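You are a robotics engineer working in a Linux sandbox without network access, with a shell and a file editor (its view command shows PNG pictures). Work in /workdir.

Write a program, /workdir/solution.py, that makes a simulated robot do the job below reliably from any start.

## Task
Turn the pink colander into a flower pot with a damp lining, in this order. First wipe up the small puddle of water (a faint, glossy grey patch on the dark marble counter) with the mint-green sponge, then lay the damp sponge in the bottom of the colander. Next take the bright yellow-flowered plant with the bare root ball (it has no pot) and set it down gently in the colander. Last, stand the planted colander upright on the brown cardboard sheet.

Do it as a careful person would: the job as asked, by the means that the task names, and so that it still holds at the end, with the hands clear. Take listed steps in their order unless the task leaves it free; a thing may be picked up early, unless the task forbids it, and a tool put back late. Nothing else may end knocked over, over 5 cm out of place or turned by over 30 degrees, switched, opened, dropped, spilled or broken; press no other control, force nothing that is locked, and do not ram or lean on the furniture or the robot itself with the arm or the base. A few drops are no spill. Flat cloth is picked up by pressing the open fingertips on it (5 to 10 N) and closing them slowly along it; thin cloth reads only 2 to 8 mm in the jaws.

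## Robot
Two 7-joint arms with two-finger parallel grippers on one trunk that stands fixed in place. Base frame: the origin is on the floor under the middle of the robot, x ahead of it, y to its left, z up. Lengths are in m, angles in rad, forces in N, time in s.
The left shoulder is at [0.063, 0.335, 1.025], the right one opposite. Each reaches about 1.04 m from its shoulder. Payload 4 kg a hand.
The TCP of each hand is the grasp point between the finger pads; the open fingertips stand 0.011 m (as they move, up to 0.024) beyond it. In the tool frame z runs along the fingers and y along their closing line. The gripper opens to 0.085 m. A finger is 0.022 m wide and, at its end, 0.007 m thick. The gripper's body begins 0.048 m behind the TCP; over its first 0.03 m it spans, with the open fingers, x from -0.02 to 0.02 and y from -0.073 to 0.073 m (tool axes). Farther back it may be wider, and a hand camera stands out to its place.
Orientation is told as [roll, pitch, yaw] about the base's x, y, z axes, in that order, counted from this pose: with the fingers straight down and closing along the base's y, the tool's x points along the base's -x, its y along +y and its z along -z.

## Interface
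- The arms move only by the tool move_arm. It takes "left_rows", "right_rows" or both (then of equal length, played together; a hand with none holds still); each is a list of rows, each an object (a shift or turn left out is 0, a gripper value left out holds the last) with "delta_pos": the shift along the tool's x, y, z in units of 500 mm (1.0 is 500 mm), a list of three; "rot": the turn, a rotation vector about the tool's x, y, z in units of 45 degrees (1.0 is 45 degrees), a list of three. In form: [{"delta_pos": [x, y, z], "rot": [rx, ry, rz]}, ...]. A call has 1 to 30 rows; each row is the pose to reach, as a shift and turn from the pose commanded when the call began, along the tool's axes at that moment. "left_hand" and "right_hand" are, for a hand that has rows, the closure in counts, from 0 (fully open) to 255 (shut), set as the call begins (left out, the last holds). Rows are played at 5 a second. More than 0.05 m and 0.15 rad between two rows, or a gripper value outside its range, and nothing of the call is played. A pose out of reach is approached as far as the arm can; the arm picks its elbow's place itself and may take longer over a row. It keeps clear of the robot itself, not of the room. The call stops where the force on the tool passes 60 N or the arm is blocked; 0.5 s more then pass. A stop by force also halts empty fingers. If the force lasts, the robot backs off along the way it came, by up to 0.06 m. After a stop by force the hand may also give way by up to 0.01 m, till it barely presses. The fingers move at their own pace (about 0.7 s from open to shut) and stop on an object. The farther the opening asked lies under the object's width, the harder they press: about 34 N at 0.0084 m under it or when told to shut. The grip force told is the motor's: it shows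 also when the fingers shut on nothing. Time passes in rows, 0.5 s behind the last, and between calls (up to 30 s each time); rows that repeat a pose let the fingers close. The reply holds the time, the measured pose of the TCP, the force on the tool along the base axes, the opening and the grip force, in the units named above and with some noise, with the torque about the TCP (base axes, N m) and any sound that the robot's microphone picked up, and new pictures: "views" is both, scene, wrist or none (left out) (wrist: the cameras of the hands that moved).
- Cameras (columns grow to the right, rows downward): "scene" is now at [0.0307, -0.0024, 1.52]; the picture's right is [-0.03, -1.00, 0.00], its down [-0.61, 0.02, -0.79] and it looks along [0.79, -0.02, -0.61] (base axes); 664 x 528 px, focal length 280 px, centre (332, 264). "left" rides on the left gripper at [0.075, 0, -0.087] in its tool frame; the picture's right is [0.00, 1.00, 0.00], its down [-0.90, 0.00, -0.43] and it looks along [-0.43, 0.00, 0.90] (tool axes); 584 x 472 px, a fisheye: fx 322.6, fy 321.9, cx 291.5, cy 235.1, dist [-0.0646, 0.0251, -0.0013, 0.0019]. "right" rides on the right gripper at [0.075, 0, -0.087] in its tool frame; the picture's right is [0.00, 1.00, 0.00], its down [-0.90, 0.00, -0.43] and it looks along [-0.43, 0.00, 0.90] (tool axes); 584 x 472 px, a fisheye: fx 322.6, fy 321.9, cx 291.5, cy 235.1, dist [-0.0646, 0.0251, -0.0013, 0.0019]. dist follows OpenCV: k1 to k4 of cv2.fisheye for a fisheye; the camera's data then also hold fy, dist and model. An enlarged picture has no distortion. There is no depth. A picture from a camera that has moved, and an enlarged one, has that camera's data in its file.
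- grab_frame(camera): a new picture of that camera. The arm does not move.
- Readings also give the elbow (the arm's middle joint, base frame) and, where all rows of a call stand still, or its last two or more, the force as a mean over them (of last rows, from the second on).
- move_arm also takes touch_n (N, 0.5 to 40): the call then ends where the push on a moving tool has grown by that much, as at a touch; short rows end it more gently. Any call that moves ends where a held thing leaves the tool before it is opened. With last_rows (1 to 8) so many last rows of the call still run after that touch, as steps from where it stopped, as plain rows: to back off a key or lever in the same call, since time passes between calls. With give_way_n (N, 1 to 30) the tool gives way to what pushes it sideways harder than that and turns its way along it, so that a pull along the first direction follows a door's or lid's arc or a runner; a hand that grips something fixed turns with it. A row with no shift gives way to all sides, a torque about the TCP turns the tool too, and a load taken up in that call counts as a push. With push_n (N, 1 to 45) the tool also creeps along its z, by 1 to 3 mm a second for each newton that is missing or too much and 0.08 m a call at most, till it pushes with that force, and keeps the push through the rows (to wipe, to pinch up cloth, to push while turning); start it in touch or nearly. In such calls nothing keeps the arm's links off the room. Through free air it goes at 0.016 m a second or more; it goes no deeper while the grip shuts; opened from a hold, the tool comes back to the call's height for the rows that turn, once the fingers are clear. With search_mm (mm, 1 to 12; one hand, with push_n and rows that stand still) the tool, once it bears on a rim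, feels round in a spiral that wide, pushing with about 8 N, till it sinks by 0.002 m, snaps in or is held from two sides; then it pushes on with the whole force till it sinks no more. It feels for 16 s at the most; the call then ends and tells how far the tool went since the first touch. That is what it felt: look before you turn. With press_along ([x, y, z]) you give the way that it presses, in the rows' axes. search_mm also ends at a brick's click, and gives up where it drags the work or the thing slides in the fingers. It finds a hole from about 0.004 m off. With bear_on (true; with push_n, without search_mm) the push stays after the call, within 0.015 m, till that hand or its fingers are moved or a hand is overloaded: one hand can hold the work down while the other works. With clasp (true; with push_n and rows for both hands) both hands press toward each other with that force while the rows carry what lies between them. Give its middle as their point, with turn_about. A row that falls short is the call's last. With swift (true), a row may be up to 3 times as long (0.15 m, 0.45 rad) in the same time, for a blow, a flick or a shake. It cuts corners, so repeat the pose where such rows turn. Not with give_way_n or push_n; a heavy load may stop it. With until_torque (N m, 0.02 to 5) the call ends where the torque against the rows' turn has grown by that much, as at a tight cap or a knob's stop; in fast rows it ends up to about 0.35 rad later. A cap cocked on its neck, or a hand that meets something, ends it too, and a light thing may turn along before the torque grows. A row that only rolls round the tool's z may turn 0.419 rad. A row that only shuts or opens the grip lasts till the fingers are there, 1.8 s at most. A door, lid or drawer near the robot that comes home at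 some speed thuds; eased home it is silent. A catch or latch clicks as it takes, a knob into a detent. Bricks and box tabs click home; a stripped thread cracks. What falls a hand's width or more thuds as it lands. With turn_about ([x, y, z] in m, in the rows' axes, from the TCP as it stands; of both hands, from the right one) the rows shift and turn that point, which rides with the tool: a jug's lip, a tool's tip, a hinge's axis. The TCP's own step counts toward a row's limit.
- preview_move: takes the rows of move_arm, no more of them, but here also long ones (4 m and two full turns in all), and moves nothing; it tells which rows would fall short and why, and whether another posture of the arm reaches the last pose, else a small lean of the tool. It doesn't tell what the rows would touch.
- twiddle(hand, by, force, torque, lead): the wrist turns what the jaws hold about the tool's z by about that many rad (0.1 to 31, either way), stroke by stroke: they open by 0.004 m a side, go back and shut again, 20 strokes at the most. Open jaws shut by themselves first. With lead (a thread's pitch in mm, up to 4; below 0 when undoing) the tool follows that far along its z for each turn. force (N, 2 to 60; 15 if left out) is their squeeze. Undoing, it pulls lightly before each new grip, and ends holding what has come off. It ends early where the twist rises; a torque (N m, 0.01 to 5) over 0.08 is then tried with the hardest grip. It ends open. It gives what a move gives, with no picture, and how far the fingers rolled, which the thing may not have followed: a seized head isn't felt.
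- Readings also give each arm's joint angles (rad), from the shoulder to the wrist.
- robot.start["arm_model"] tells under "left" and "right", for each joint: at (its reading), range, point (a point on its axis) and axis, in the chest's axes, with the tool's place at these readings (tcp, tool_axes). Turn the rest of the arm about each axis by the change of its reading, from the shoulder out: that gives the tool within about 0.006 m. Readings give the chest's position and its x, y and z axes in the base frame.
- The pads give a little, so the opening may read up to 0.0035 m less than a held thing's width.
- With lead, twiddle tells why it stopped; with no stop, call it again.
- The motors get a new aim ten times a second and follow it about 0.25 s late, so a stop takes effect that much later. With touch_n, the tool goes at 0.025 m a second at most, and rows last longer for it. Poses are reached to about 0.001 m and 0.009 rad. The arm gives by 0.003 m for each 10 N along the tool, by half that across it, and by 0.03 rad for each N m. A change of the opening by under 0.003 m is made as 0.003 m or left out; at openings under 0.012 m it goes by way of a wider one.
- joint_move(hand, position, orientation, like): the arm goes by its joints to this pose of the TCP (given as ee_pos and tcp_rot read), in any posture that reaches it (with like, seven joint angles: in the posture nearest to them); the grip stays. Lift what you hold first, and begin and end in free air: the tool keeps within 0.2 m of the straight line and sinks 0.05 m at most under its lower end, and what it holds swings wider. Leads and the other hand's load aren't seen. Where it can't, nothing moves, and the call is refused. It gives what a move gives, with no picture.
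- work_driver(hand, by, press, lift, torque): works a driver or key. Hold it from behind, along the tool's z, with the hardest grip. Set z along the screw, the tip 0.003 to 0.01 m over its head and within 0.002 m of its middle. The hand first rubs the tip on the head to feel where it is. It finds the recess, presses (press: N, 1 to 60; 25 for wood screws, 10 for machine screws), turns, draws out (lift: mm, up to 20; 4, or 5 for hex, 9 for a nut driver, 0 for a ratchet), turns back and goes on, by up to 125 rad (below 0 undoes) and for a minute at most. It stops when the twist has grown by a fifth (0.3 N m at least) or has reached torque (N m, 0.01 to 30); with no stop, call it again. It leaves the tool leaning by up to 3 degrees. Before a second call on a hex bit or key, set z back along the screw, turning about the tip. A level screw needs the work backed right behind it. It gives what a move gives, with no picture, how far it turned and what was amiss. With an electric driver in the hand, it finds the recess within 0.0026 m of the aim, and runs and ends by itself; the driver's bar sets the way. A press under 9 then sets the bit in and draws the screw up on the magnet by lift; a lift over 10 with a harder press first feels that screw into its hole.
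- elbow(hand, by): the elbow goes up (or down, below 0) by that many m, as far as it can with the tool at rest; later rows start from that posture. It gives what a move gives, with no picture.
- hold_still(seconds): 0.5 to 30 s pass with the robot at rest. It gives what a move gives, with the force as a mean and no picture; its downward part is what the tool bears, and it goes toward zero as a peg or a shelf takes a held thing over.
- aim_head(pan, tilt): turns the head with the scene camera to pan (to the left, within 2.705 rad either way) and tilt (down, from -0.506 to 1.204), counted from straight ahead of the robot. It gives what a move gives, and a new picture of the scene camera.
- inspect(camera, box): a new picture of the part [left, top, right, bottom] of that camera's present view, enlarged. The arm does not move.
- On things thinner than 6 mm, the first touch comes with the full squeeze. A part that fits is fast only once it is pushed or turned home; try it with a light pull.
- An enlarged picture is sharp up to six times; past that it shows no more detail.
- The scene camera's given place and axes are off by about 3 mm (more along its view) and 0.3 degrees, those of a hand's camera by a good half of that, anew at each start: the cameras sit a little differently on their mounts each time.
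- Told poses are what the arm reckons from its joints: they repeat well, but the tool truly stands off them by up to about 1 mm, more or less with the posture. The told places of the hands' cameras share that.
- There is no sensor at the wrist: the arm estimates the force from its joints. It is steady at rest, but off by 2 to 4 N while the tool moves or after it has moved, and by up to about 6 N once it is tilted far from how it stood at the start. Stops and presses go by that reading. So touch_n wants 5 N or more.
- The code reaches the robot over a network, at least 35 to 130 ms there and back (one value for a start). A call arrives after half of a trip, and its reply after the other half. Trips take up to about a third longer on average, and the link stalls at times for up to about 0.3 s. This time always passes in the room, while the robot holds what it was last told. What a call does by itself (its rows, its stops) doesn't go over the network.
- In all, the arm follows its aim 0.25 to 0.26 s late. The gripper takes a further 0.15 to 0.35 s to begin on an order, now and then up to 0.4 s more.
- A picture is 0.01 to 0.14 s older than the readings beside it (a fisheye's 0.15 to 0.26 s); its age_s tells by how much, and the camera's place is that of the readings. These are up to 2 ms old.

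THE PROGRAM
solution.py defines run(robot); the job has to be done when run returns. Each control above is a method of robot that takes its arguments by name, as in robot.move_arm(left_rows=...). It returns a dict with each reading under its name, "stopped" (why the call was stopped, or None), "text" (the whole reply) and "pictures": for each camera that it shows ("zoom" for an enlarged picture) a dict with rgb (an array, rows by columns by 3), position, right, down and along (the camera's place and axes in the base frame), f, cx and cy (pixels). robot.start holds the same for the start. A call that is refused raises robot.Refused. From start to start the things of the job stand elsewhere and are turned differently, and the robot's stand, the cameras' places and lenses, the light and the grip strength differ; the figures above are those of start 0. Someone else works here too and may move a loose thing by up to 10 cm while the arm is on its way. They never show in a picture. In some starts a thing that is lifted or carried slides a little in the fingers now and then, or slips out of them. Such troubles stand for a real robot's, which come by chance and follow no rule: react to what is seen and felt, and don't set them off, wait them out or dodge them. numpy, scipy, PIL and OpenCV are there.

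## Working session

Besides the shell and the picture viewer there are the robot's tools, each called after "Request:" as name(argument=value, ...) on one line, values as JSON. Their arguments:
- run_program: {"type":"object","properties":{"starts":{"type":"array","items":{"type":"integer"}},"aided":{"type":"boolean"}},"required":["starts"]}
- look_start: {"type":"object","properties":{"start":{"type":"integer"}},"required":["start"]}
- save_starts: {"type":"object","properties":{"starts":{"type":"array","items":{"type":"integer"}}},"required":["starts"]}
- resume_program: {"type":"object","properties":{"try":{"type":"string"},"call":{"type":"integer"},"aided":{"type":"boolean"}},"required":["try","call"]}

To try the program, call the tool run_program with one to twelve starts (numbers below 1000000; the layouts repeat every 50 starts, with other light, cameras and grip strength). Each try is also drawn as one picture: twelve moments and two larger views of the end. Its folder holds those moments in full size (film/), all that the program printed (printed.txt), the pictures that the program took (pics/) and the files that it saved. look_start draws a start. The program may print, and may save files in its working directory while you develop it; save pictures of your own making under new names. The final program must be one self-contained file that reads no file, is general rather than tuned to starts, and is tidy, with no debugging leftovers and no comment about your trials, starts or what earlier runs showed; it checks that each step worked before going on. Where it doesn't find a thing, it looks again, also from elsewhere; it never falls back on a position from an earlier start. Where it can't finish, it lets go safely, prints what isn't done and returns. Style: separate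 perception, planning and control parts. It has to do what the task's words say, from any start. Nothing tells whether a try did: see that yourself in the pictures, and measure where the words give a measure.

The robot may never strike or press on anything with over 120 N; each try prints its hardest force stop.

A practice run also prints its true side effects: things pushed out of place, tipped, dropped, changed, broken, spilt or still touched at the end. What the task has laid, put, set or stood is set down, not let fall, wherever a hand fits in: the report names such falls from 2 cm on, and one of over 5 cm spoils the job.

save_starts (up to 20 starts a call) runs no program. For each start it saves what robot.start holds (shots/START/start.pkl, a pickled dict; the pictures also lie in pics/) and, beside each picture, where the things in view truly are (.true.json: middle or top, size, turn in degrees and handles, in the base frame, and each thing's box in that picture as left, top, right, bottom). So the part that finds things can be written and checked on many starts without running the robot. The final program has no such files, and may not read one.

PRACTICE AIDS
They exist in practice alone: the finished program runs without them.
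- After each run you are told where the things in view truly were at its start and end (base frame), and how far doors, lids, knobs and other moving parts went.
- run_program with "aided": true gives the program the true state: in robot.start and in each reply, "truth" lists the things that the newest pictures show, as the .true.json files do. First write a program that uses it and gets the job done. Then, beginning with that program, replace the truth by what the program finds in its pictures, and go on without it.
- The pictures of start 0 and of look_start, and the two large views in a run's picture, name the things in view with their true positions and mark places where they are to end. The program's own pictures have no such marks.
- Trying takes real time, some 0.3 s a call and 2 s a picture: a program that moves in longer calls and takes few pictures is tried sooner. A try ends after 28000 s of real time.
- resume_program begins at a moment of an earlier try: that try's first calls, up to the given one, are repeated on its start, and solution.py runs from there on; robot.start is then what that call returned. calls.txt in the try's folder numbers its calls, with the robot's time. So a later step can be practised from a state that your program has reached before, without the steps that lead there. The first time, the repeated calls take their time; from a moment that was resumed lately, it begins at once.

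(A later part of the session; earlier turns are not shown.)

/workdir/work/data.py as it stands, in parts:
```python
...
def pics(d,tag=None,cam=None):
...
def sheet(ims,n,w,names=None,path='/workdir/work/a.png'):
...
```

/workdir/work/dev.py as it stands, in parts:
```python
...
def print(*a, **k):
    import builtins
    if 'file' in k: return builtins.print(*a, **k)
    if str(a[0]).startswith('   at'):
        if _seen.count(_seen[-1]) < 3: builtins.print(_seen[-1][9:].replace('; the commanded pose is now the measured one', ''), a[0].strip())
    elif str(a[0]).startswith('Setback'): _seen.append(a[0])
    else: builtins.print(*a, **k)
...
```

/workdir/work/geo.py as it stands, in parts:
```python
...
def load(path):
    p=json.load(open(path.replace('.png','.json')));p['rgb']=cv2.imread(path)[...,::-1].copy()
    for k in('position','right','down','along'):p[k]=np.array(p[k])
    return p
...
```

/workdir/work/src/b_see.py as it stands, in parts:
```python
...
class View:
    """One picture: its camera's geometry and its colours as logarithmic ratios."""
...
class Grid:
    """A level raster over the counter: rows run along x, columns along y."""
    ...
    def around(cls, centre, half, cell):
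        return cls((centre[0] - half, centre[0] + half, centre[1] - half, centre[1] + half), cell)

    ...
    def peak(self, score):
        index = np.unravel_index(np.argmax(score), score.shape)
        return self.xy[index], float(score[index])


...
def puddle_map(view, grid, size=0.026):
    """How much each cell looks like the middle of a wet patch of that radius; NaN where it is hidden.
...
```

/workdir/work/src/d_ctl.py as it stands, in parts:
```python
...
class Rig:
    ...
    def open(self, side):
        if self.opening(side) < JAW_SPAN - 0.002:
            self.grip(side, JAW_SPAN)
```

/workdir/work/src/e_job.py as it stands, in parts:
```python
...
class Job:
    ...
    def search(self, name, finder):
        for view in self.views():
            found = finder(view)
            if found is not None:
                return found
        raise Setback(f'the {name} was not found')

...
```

Request:
run_program(starts=[0,1,2,4,5,6,8,9,13,14,15,16], aided=true)

```text
start 0: the program ran to its end; ended at 249 s after 121 calls; force stops 0; side effects: none; picture: runs/045_start0/film.png
truly, at the start (base frame, m): mint sponge middle [0.55, -0.42, 0.922]; colander middle [0.539, -0.148, 0.976], turned -82.0 degrees; yellow kalanchoe middle [0.723, 0.355, 1.023], turned -126.0 degrees; spray card top [0.908, 0.007, 0.913], turned 177.0 degrees
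truly, at the end (base frame, m): mint sponge middle [0.892, 0.02, 0.961]; colander middle [0.891, 0.018, 0.98], turned -84.0 degrees; yellow kalanchoe middle [0.906, 0.007, 1.083], turned -122.0 degrees; spray card top [0.908, 0.007, 0.913], turned 177.0 degrees; rain boot middle [0.28, -1.0, 1.096], turned -70.0 degrees; lid middle [0.51, -0.85, 1.087], turned 90.0 degrees; spray paint can middle [0.51, -0.85, 0.998], turned 90.0 degrees; cream kalanchoe middle [0.551, 0.648, 1.032], turned 90.0 degrees
truly, parts that move: plant mister trigger turns from 0 (shut) to 20 (open) degrees: -0 at the start, -0 to -0 on the way, -0 at the end
The job is done.
steps wipe line pot stand
END min[0.892, 0.02, 0.961] tNone col[0.891, 0.018, 0.98] t0 yel[0.906, 0.007, 1.083] t5

start 1: the program ran to its end; ended at 239 s after 122 calls; force stops 0; side effects: none; picture: runs/045_start1/film.png
truly, at the start (base frame, m): mint sponge middle [0.55, -0.37, 0.922]; colander middle [0.555, -0.087, 0.976], turned -172.0 degrees; yellow kalanchoe middle [0.505, 0.403, 1.023], turned -51.0 degrees; spray card top [0.921, 0.084, 0.913], turned -86.0 degrees
truly, at the end (base frame, m): mint sponge middle [0.912, 0.086, 0.961]; colander middle [0.913, 0.086, 0.98], turned -151.0 degrees; yellow kalanchoe middle [0.927, 0.1, 1.084], turned -29.0 degrees; spray card top [0.921, 0.084, 0.913], turned -86.0 degrees; rain boot middle [0.28, -0.95, 1.096], turned -70.0 degrees; lid middle [0.51, -0.8, 1.087], turned 90.0 degrees; spray paint can middle [0.51, -0.8, 0.998], turned 90.0 degrees; cream kalanchoe middle [0.551, 0.698, 1.032], turned 90.0 degrees
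The job is done.
steps wipe line pot stand
END min[0.912, 0.086, 0.961] tNone col[0.913, 0.086, 0.98] t0 yel[0.927, 0.1, 1.084] t4

start 2: the program ran to its end; ended at 238 s after 124 calls; force stops 0; side effects: none; picture: runs/045_start2/film.png
truly, at the start (base frame, m): mint sponge middle [0.5, -0.37, 0.922]; colander middle [0.442, -0.058, 0.976], turned -89.0 degrees; yellow kalanchoe middle [0.506, 0.363, 1.023], turned 27.0 degrees; spray card top [0.848, 0.17, 0.913], turned 84.0 degrees
truly, at the end (base frame, m): mint sponge middle [0.848, 0.168, 0.961]; colander middle [0.848, 0.17, 0.98], turned -92.0 degrees; yellow kalanchoe middle [0.834, 0.181, 1.083], turned 56.0 degrees; spray card top [0.848, 0.17, 0.913], turned 84.0 degrees; lid middle [0.46, -0.8, 1.087], turned 90.0 degrees; rain boot middle [0.23, -0.95, 1.096], turned -70.0 degrees; spray paint can middle [0.46, -0.8, 0.998], turned 90.0 degrees; cream kalanchoe middle [0.501, 0.698, 1.032], turned 90.0 degrees; orange mini rose middle [0.503, 0.818, 1.043], turned 90.0 degrees; nursery pot middle [0.514, 0.696, 0.958], turned 90.0 degrees
truly, parts that move: plant mister trigger turns from 0 (shut) to 20 (open) degrees: -0 at the start, -0 to -0 on the way, -0 at the end; kitchen scale tare button slides from 0 (shut) to 2 (open) mm: -0 at the start, -0 to -0 on the way, -0 at the end
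The job is done.
steps wipe line pot stand
END min[0.848, 0.168, 0.961] tNone col[0.848, 0.17, 0.98] t0 yel[0.834, 0.181, 1.083] t2

start 4: the program ran to its end; ended at 246 s after 123 calls; force stops 0; side effects: none; picture: runs/045_start4/film.png
truly, at the start (base frame, m): mint sponge middle [0.55, -0.37, 0.922]; colander middle [0.507, 0.029, 0.976], turned -81.0 degrees; yellow kalanchoe middle [0.482, 0.351, 1.023], turned -26.0 degrees; spray card top [0.89, 0.2, 0.913], turned 173.0 degrees
truly, at the end (base frame, m): mint sponge middle [0.893, 0.206, 0.96]; colander middle [0.892, 0.206, 0.98], turned -82.0 degrees; yellow kalanchoe middle [0.898, 0.221, 1.084], turned -20.0 degrees; spray card top [0.89, 0.2, 0.913], turned 173.0 degrees; rain boot middle [0.28, -0.95, 1.096], turned -70.0 degrees; lid middle [0.51, -0.8, 1.087], turned 90.0 degrees; spray paint can middle [0.51, -0.8, 0.998], turned 90.0 degrees; cream kalanchoe middle [0.551, 0.698, 1.032], turned 90.0 degrees
truly, parts that move: kitchen scale tare button slides from 0 (shut) to 2 (open) mm: -0 at the start, -0 to -0 on the way, -0 at the end; plant mister trigger turns from 0 (shut) to 20 (open) degrees: -0 at the start, -0 to -0 on the way, -0 at the end
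The job is done.
steps wipe line pot stand
END min[0.893, 0.206, 0.96] tNone col[0.892, 0.206, 0.98] t0 yel[0.898, 0.221, 1.084] t2

start 5: the program ran to its end; ended at 239 s after 123 calls; force stops 0; side effects: none; picture: runs/045_start5/film.png
truly, at the start (base frame, m): mint sponge middle [0.55, -0.42, 0.922]; colander middle [0.557, -0.184, 0.976], turned -3.0 degrees; yellow kalanchoe middle [0.595, 0.334, 1.023], turned 147.0 degrees; spray card top [0.87, -0.038, 0.913], turned 90.0 degrees
truly, at the end (base frame, m): mint sponge middle [0.872, -0.032, 0.96]; colander middle [0.873, -0.033, 0.98], turned -42.0 degrees; yellow kalanchoe middle [0.859, -0.039, 1.083], turned 110.0 degrees; spray card top [0.87, -0.038, 0.913], turned 90.0 degrees; rain boot middle [0.28, -1.0, 1.096], turned -70.0 degrees; lid middle [0.51, -0.85, 1.087], turned 90.0 degrees; spray paint can middle [0.51, -0.85, 0.998], turned 90.0 degrees; cream kalanchoe middle [0.551, 0.648, 1.032], turned 90.0 degrees
truly, parts that move: plant mister trigger turns from 0 (shut) to 20 (open) degrees: -0 at the start, -0 to -0 on the way, -0 at the end
The job is done.
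steps wipe line pot stand
END min[0.872, -0.032, 0.96] tNone col[0.873, -0.033, 0.98] t0 yel[0.859, -0.039, 1.083] t3

start 6: the program ran to its end; ended at 250 s after 123 calls; force stops 0; side effects: none; picture: runs/045_start6/film.png
truly, at the start (base frame, m): mint sponge middle [0.55, -0.37, 0.922]; colander middle [0.534, -0.009, 0.976], turned 72.0 degrees; yellow kalanchoe middle [0.491, 0.309, 1.023], turned 142.0 degrees; spray card top [0.887, 0.015, 0.913], turned 94.0 degrees
truly, at the end (base frame, m): mint sponge middle [0.878, 0.021, 0.961]; colander middle [0.88, 0.022, 0.98], turned 74.0 degrees; yellow kalanchoe middle [0.879, 0.006, 1.083], turned 154.0 degrees; spray card top [0.886, 0.015, 0.913], turned 94.0 degrees; rain boot middle [0.28, -0.95, 1.096], turned -70.0 degrees; lid middle [0.51, -0.8, 1.087], turned 90.0 degrees; spray paint can middle [0.51, -0.8, 0.998], turned 90.0 degrees; cream kalanchoe middle [0.551, 0.698, 1.032], turned 90.0 degrees
truly, parts that move: plant mister trigger turns from 0 (shut) to 20 (open) degrees: -0 at the start, -0 to -0 on the way, -0 at the end
The job is done.
steps wipe line pot stand
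END min[0.878, 0.021, 0.961] tNone col[0.88, 0.022, 0.98] t0 yel[0.879, 0.006, 1.083] t3

start 8: the program ran to its end; ended at 243 s after 122 calls; force stops 0; side effects: none; picture: runs/045_start8/film.png
truly, at the start (base frame, m): mint sponge middle [0.5, -0.37, 0.922]; colander middle [0.469, -0.07, 0.976], turned -109.0 degrees; yellow kalanchoe middle [0.634, 0.395, 1.023], turned 108.0 degrees; spray card top [0.86, 0.098, 0.913], turned -178.0 degrees
truly, at the end (base frame, m): mint sponge middle [0.856, 0.093, 0.961]; colander middle [0.856, 0.095, 0.98], turned -114.0 degrees; yellow kalanchoe middle [0.84, 0.09, 1.083], turned 128.0 degrees; spray card top [0.86, 0.098, 0.913], turned -178.0 degrees; lid middle [0.46, -0.8, 1.087], turned 90.0 degrees; rain boot middle [0.23, -0.95, 1.096], turned -70.0 degrees; spray paint can middle [0.46, -0.8, 0.998], turned 90.0 degrees; cream kalanchoe middle [0.501, 0.698, 1.032], turned 90.0 degrees; orange mini rose middle [0.503, 0.818, 1.043], turned 90.0 degrees; nursery pot middle [0.514, 0.696, 0.958], turned 90.0 degrees
truly, parts that move: plant mister trigger turns from 0 (shut) to 20 (open) degrees: -0 at the start, -0 to -0 on the way, -0 at the end
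The job is done.
steps wipe line pot stand
END min[0.856, 0.093, 0.961] tNone col[0.856, 0.095, 0.98] t0 yel[0.84, 0.09, 1.083] t3

start 9: the program ran to its end; ended at 231 s after 121 calls; force stops 0; side effects: none; picture: runs/045_start9/film.png
truly, at the start (base frame, m): mint sponge middle [0.5, -0.37, 0.922]; colander middle [0.479, -0.059, 0.976], turned -6.0 degrees; yellow kalanchoe middle [0.571, 0.353, 1.023], turned -32.0 degrees; spray card top [0.851, 0.155, 0.913], turned -101.0 degrees
truly, at the end (base frame, m): mint sponge middle [0.843, 0.16, 0.961]; colander middle [0.847, 0.158, 0.98], turned 39.0 degrees; yellow kalanchoe middle [0.842, 0.171, 1.085], turned 30.0 degrees; spray card top [0.851, 0.155, 0.913], turned -101.0 degrees; lid middle [0.46, -0.8, 1.087], turned 90.0 degrees; rain boot middle [0.23, -0.95, 1.096], turned -70.0 degrees; spray paint can middle [0.46, -0.8, 0.998], turned 90.0 degrees; cream kalanchoe middle [0.501, 0.698, 1.032], turned 90.0 degrees; nursery pot middle [0.514, 0.696, 0.958], turned 90.0 degrees
truly, parts that move: plant mister trigger turns from 0 (shut) to 20 (open) degrees: -0 at the start, -0 to -0 on the way, -0 at the end; kitchen scale tare button slides from 0 (shut) to 2 (open) mm: -0 at the start, -0 to -0 on the way, -0 at the end
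The job is done.
steps wipe line pot stand
END min[0.843, 0.16, 0.961] tNone col[0.847, 0.158, 0.98] t0 yel[0.842, 0.171, 1.085] t5

start 13: the program ran to its end; ended at 279 s after 145 calls; force stops 0; side effects: none; picture: runs/045_start13/film.png
truly, at the start (base frame, m): mint sponge middle [0.55, -0.32, 0.922]; colander middle [0.548, -0.013, 0.976], turned 23.0 degrees; yellow kalanchoe middle [0.536, 0.235, 1.023], turned -89.0 degrees; spray card top [0.907, 0.02, 0.913], turned 90.0 degrees
truly, at the end (base frame, m): mint sponge middle [0.891, 0.026, 0.961]; colander middle [0.892, 0.025, 0.98], turned 25.0 degrees; yellow kalanchoe middle [0.914, 0.029, 1.083], turned -65.0 degrees; spray card top [0.907, 0.02, 0.913], turned 90.0 degrees; rain boot middle [0.28, -0.9, 1.096], turned -70.0 degrees; lid middle [0.51, -0.75, 1.087], turned 90.0 degrees; spray paint can middle [0.51, -0.75, 0.998], turned 90.0 degrees
what looked like the puddle does not look wet from nearby. at 11 wipe.watch_counter
what looked like the puddle does not look wet from nearby. at 22 wipe.watch_counter
The job is done.
steps wipe retreat wipe retreat wipe line pot stand
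END min[0.891, 0.026, 0.961] tNone col[0.892, 0.025, 0.98] t0 yel[0.914, 0.029, 1.083] t4

start 14: the program ran to its end; ended at 338 s after 162 calls; force stops 0; side effects: none; picture: runs/045_start14/film.png
truly, at the start (base frame, m): mint sponge middle [0.5, -0.32, 0.922]; colander middle [0.487, -0.079, 0.976], turned 85.0 degrees; yellow kalanchoe middle [0.409, 0.478, 1.023], turned -165.0 degrees; spray card top [0.835, 0.145, 0.913], turned -77.0 degrees
truly, at the end (base frame, m): mint sponge middle [0.842, 0.151, 0.961]; colander middle [0.844, 0.148, 0.98], turned 84.0 degrees; yellow kalanchoe middle [0.848, 0.129, 1.082], turned -176.0 degrees; spray card top [0.835, 0.145, 0.913], turned -76.0 degrees; rain boot middle [0.23, -0.9, 1.096], turned -70.0 degrees; lid middle [0.46, -0.75, 1.087], turned 90.0 degrees; spray paint can middle [0.46, -0.75, 0.998], turned 90.0 degrees; cream kalanchoe middle [0.501, 0.748, 1.032], turned 90.0 degrees; nursery pot middle [0.514, 0.635, 0.958], turned 90.0 degrees; nursery pot middle [0.514, 0.746, 0.958], turned 90.0 degrees
truly, parts that move: plant mister trigger turns from 0 (shut) to 20 (open) degrees: -0 at the start, -0 to -0 on the way, -0 at the end
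the plant has slid in the jaws. at 73 pot.check
The job is done.
steps wipe line pot retreat pot stand
END min[0.842, 0.151, 0.961] tNone col[0.844, 0.148, 0.98] t0 yel[0.848, 0.129, 1.082] t6

start 15: the program ran to its end; ended at 245 s after 126 calls; force stops 0; side effects: none; picture: runs/045_start15/film.png
truly, at the start (base frame, m): mint sponge middle [0.45, -0.37, 0.922]; colander middle [0.428, 0.021, 0.976], turned 77.0 degrees; yellow kalanchoe middle [0.43, 0.4, 1.023], turned -87.0 degrees; spray card top [0.765, 0.117, 0.913], turned -95.0 degrees
truly, at the end (base frame, m): mint sponge middle [0.769, 0.124, 0.961]; colander middle [0.77, 0.12, 0.98], turned 82.0 degrees; yellow kalanchoe middle [0.791, 0.121, 1.083], turned -78.0 degrees; spray card top [0.765, 0.117, 0.913], turned -95.0 degrees; lid middle [0.41, -0.8, 1.087], turned 90.0 degrees; rain boot middle [0.18, -0.95, 1.096], turned -70.0 degrees; spray paint can middle [0.41, -0.8, 0.998], turned 90.0 degrees; cream kalanchoe middle [0.451, 0.698, 1.032], turned 90.0 degrees; orange mini rose middle [0.453, 0.818, 1.043], turned 90.0 degrees; nursery pot middle [0.464, 0.696, 0.958], turned 90.0 degrees; nursery pot middle [0.464, 0.585, 0.958], turned 90.0 degrees; nursery pot middle [0.464, 0.807, 0.958], turned 90.0 degrees; leopard print shoe middle [0.46, -0.66, 0.931], turned 65.0 degrees; flower box middle [0.525, 0.696, 0.979], turned 90.0 degrees
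truly, parts that move: left wall cupboard door turns from 0 (shut) to 108 (open) degrees: 0 at the start, 0 to 0 on the way, 0 at the end; plant mister trigger turns from 0 (shut) to 20 (open) degrees: -0 at the start, -0 to -0 on the way, -0 at the end; kitchen scale tare button slides from 0 (shut) to 2 (open) mm: -0 at the start, -0 to -0 on the way, -0 at the end
The job is done.
steps wipe line pot stand
END min[0.769, 0.124, 0.961] tNone col[0.77, 0.12, 0.98] t0 yel[0.791, 0.121, 1.083] t7

start 16: the program ran to its end; ended at 240 s after 124 calls; force stops 0; side effects: none; picture: runs/045_start16/film.png
truly, at the start (base frame, m): mint sponge middle [0.5, -0.37, 0.922]; colander middle [0.465, -0.056, 0.976], turned -105.0 degrees; yellow kalanchoe middle [0.422, 0.398, 1.023], turned 50.0 degrees; spray card top [0.831, 0.055, 0.913], turned -88.0 degrees
truly, at the end (base frame, m): mint sponge middle [0.828, 0.049, 0.961]; colander middle [0.83, 0.052, 0.98], turned -108.0 degrees; yellow kalanchoe middle [0.818, 0.065, 1.083], turned 51.0 degrees; spray card top [0.831, 0.055, 0.913], turned -88.0 degrees; lid middle [0.46, -0.8, 1.087], turned 90.0 degrees; rain boot middle [0.23, -0.95, 1.096], turned -70.0 degrees; spray paint can middle [0.46, -0.8, 0.998], turned 90.0 degrees; cream kalanchoe middle [0.501, 0.698, 1.032], turned 90.0 degrees; orange mini rose middle [0.503, 0.818, 1.043], turned 90.0 degrees; nursery pot middle [0.514, 0.696, 0.958], turned 90.0 degrees
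truly, parts that move: plant mister trigger turns from 0 (shut) to 20 (open) degrees: -0 at the start, -0 to -0 on the way, -0 at the end
The job is done.
steps wipe line pot stand
END min[0.828, 0.049, 0.961] tNone col[0.83, 0.052, 0.98] t0 yel[0.818, 0.065, 1.083] t1
```

```bash
cd /workdir/work; cat see.py; cat > t7.py <<'EOF'
import sys
from data import *
from see import *
ims=[];names=[]
import glob
for d in sorted(glob.glob(f'/workdir/runs/{sys.argv[1]}_*'),key=lambda s:int(s.split('start')[1])):
    P=pics(d,'wipe.watch_counter')
    Z=[p for p in P if p['cam']=='zoom']; H=[p for p in P if p['cam']!='zoom']
    for p in (Z[-2],Z[-1],H[-2],H[-1]):
        im=p['rgb'].astype(np.float32)
        im=np.clip(im*1.6,0,255)
        ims.append(im);names.append(p['run'][4:]+p['cam'][0])
sheet(ims[:24],4,380,names[:24]); sheet(ims[24:],4,380,names[24:],path='/workdir/work/b.png')
EOF
python t7.py 045
```

```text
exec(''.join(open('/workdir/work/src/'+f).read() for f in('a_head.py','b_see.py','c_plan.py')))
class SPY: trace=open('/dev/null','w')
```

View /workdir/work/a.png

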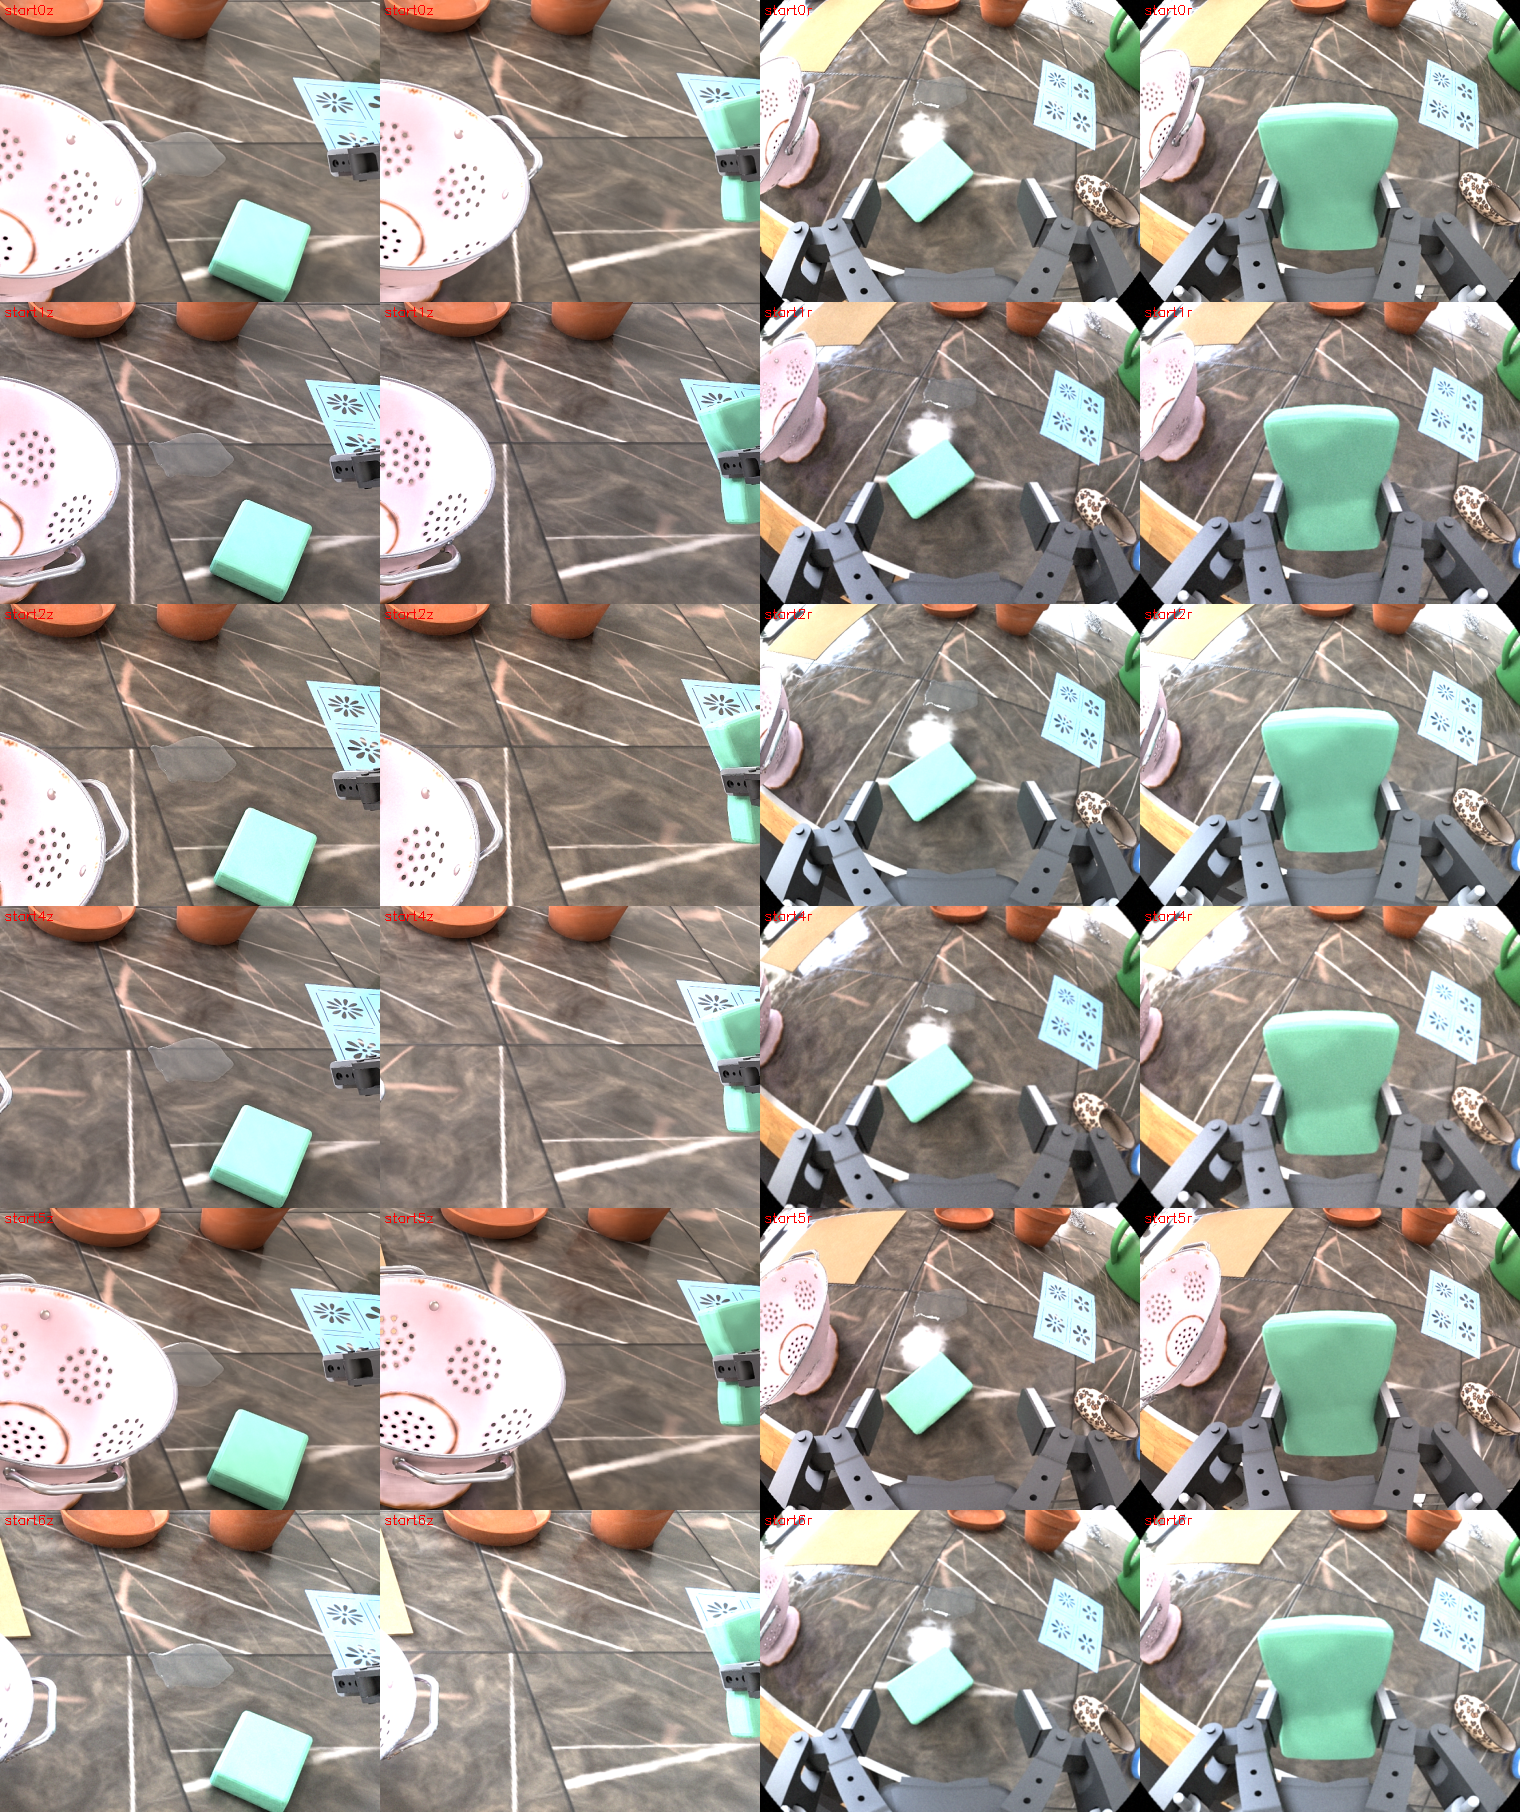

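```bash
cd /workdir/work; cat > t8.py <<'EOF'
import sys
from data import *
from see import *
d='/workdir/runs/045_start13'
P=pics(d)
P=[p for p in P if p['tag'].startswith('wipe')][:12]
for p in P: print(p['tag'],p['cam'],p['file'][-16:])
ims=[np.clip(p['rgb'].astype(np.float32)*1.5,0,255) for p in P]
sheet(ims[:9],3,500,[p['tag'] for p in P])
for p in P:
    if 'views' in p['tag']:
        v=View(p); g=Grid.search(None,0.13,0.004); s=np.nan_to_num(puddle_map(v,g),nan=-1); print(g.peak(s))
W=[p for p in P if 'watch' in p['tag']]
for a,b in zip(W[::2],W[1::2]):
    g=Grid.around((0.67,-0.31),0.13,0.004)
    for p in (a,b): print(p['cam'], g.peak(np.nan_to_num(puddle_map(View(p),g),nan=-1)))
    print(' both',g.peak(np.nan_to_num(np.fmin.reduce([puddle_map(View(p),g) for p in (a,b)]),nan=-1)))
EOF
python t8.py
```

```text
wipe.search.views scene cs/009_scene.png
wipe.watch_counter zoom ics/013_zoom.png
wipe.watch_counter left ics/014_left.png
wipe.search.views scene cs/023_scene.png
wipe.watch_counter zoom ics/027_zoom.png
wipe.watch_counter left ics/028_left.png
wipe.search.views scene cs/037_scene.png
wipe.watch_counter zoom ics/041_zoom.png
wipe.watch_counter right cs/042_right.png
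wipe.take_sponge.search.views scene cs/046_scene.png
wipe.take_sponge right cs/050_right.png
wipe.take_sponge right cs/052_right.png
(array([0.672, 0.472]), 0.07123534381389618)
(array([0.676, 0.472]), 0.08795803785324097)
(array([ 0.708, -0.3  ]), 0.060291774570941925)
(array([0.672, 0.468]), 0.07740478217601776)
zoom (array([ 0.54, -0.44]), -1.0)
left (array([ 0.54, -0.44]), -1.0)
 both (array([ 0.54, -0.44]), -1.0)
zoom (array([ 0.54, -0.44]), -1.0)
left (array([ 0.54, -0.44]), -1.0)
 both (array([ 0.54, -0.44]), -1.0)
zoom (array([ 0.696, -0.3  ]), 0.06214996427297592)
right (array([ 0.692, -0.304]), 0.033215440809726715)
 both (array([ 0.692, -0.304]), 0.033215440809726715)
```

View /workdir/work/a.png

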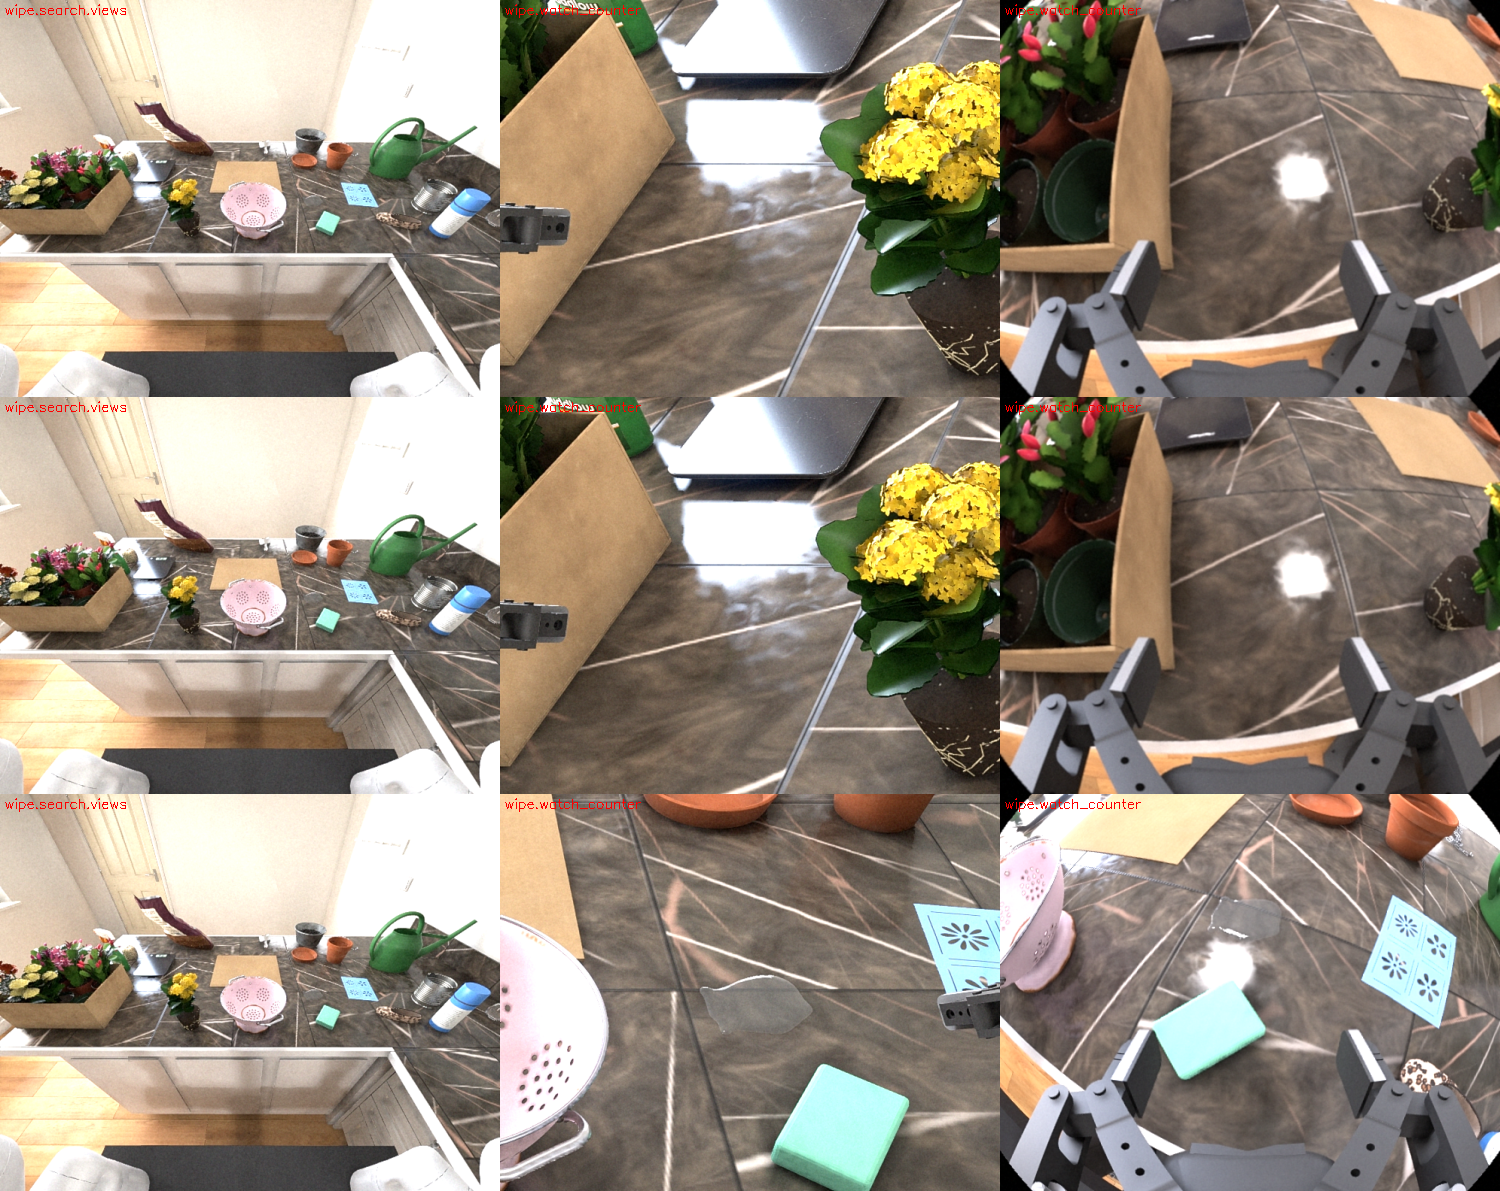

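```bash
cd /workdir/work; cat > t8.py <<'EOF'
import sys,json
from data import *
from see import *
import glob
def truth_puddle(d):
    L=json.load(open(glob.glob(d+'/**/piclog.json',recursive=True)[0]))
    for e in L:
        if 'mint sponge' in e['truth']:
            return np.array(e['truth']['mint sponge']['centre'][:2])+[0.145,0.018]
for d in sorted(glob.glob('/workdir/runs/045_*')+glob.glob('/workdir/runs/040_*')+glob.glob('/workdir/runs/031_*')):
    P=[p for p in pics(d) if p['tag'].startswith('wipe') and 'take_sponge' not in p['tag'] and 'check' not in p['tag']]
    if not P: continue
    tp=truth_puddle(d); o=[os.path.basename(d)]
    for p in P:
        v=View(p); g=Grid.search(None,0.13,0.004); s=np.nan_to_num(puddle_map(v,g),nan=-1)
        near=np.linalg.norm(g.xy-tp,axis=-1)
        a=g.peak(np.where(near<0.04,s,-1)); b=g.peak(np.where(near>0.06,s,-1))
        o.append(f"{p['cam'][0]} {a[1]:.3f}/{b[1]:.3f}")
    print(*o,sep='  ')
EOF
python t8.py
```

```text
031_start11  s 0.052/0.010  z 0.062/-0.029  r 0.040/0.011  z -0.049/-0.028  r -0.051/0.004
031_start12  s 0.061/0.008  z 0.070/-0.012  r 0.051/-0.011  z -0.055/-0.014  r -0.056/-0.012
031_start5  s 0.083/-0.003  z 0.074/-0.025  r 0.043/-0.018  z -0.033/-0.020  r -0.062/-0.026
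031_start6  s 0.055/0.019  z 0.062/-0.029  r 0.040/-0.015  z -0.044/-0.032  r -0.049/-0.014
031_start8  s 0.059/0.011  z 0.065/-0.015  r 0.054/-0.002  z -0.050/-0.015  r -0.065/-0.000
031_start9  s 0.058/0.006  z 0.065/-0.006  r 0.038/-0.006  z -0.045/-0.012  r -0.049/-0.011
040_start10  s 0.060/0.014  z 0.062/-0.020  r 0.051/0.001  z -0.045/-0.021  r -0.057/-0.005
040_start11  s 0.050/0.011  z 0.064/-0.028  r 0.043/0.009  z -0.051/-0.029  r -0.054/0.005
040_start12  s 0.061/0.008  z 0.070/-0.013  r 0.051/-0.014  z -0.055/-0.014  r -0.062/-0.012
040_start3  s 0.045/-0.002  z 0.055/-0.008  r 0.045/-0.026  z -0.037/-0.010  r -0.048/-0.027
040_start7  s 0.057/0.006  z 0.061/-0.015  r 0.053/0.016  z -0.050/-0.014  r -0.057/0.018
045_start0  s 0.070/0.015  z 0.072/-0.013  r 0.052/0.004  z -0.043/-0.012  r -0.054/-0.007
045_start1  s 0.064/0.002  z 0.058/-0.017  r 0.042/-0.001  z -0.041/-0.016  r -0.056/-0.000
045_start13  s 0.054/0.071  z -1.000/-0.011  l -1.000/-0.017  s 0.061/0.088  z -1.000/-0.016  l -1.000/-0.019  s 0.060/0.047  z 0.062/-0.025  r 0.033/-0.014  z -0.045/-0.025  r -0.037/-0.012
045_start14  s 0.061/0.011  z 0.056/-0.035  r 0.034/-0.018  z -0.048/-0.036  r -0.046/-0.021
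045_start15  s 0.055/0.004  z 0.065/-0.012  r 0.059/-0.018  z -0.051/-0.011  r -0.067/-0.008
045_start16  s 0.054/0.006  z 0.063/-0.010  r 0.053/-0.004  z -0.050/-0.012  r -0.056/-0.002
045_start2  s 0.060/0.002  z 0.059/-0.011  r 0.054/0.004  z -0.051/-0.014  r -0.064/-0.007
045_start4  s 0.056/0.006  z 0.059/-0.016  r 0.053/-0.005  z -0.048/-0.016  r -0.054/-0.003
045_start5  s 0.084/-0.003  z 0.074/-0.026  r 0.045/-0.019  z -0.034/-0.017  r -0.059/-0.026
045_start6  s 0.058/0.019  z 0.060/-0.032  r 0.039/-0.014  z -0.043/-0.030  r -0.050/-0.015
045_start8  s 0.059/0.011  z 0.064/-0.015  r 0.053/0.001  z -0.049/-0.014  r -0.067/-0.000
045_start9  s 0.059/0.005  z 0.064/-0.007  r 0.043/-0.005  z -0.045/-0.008  r -0.054/-0.011
```

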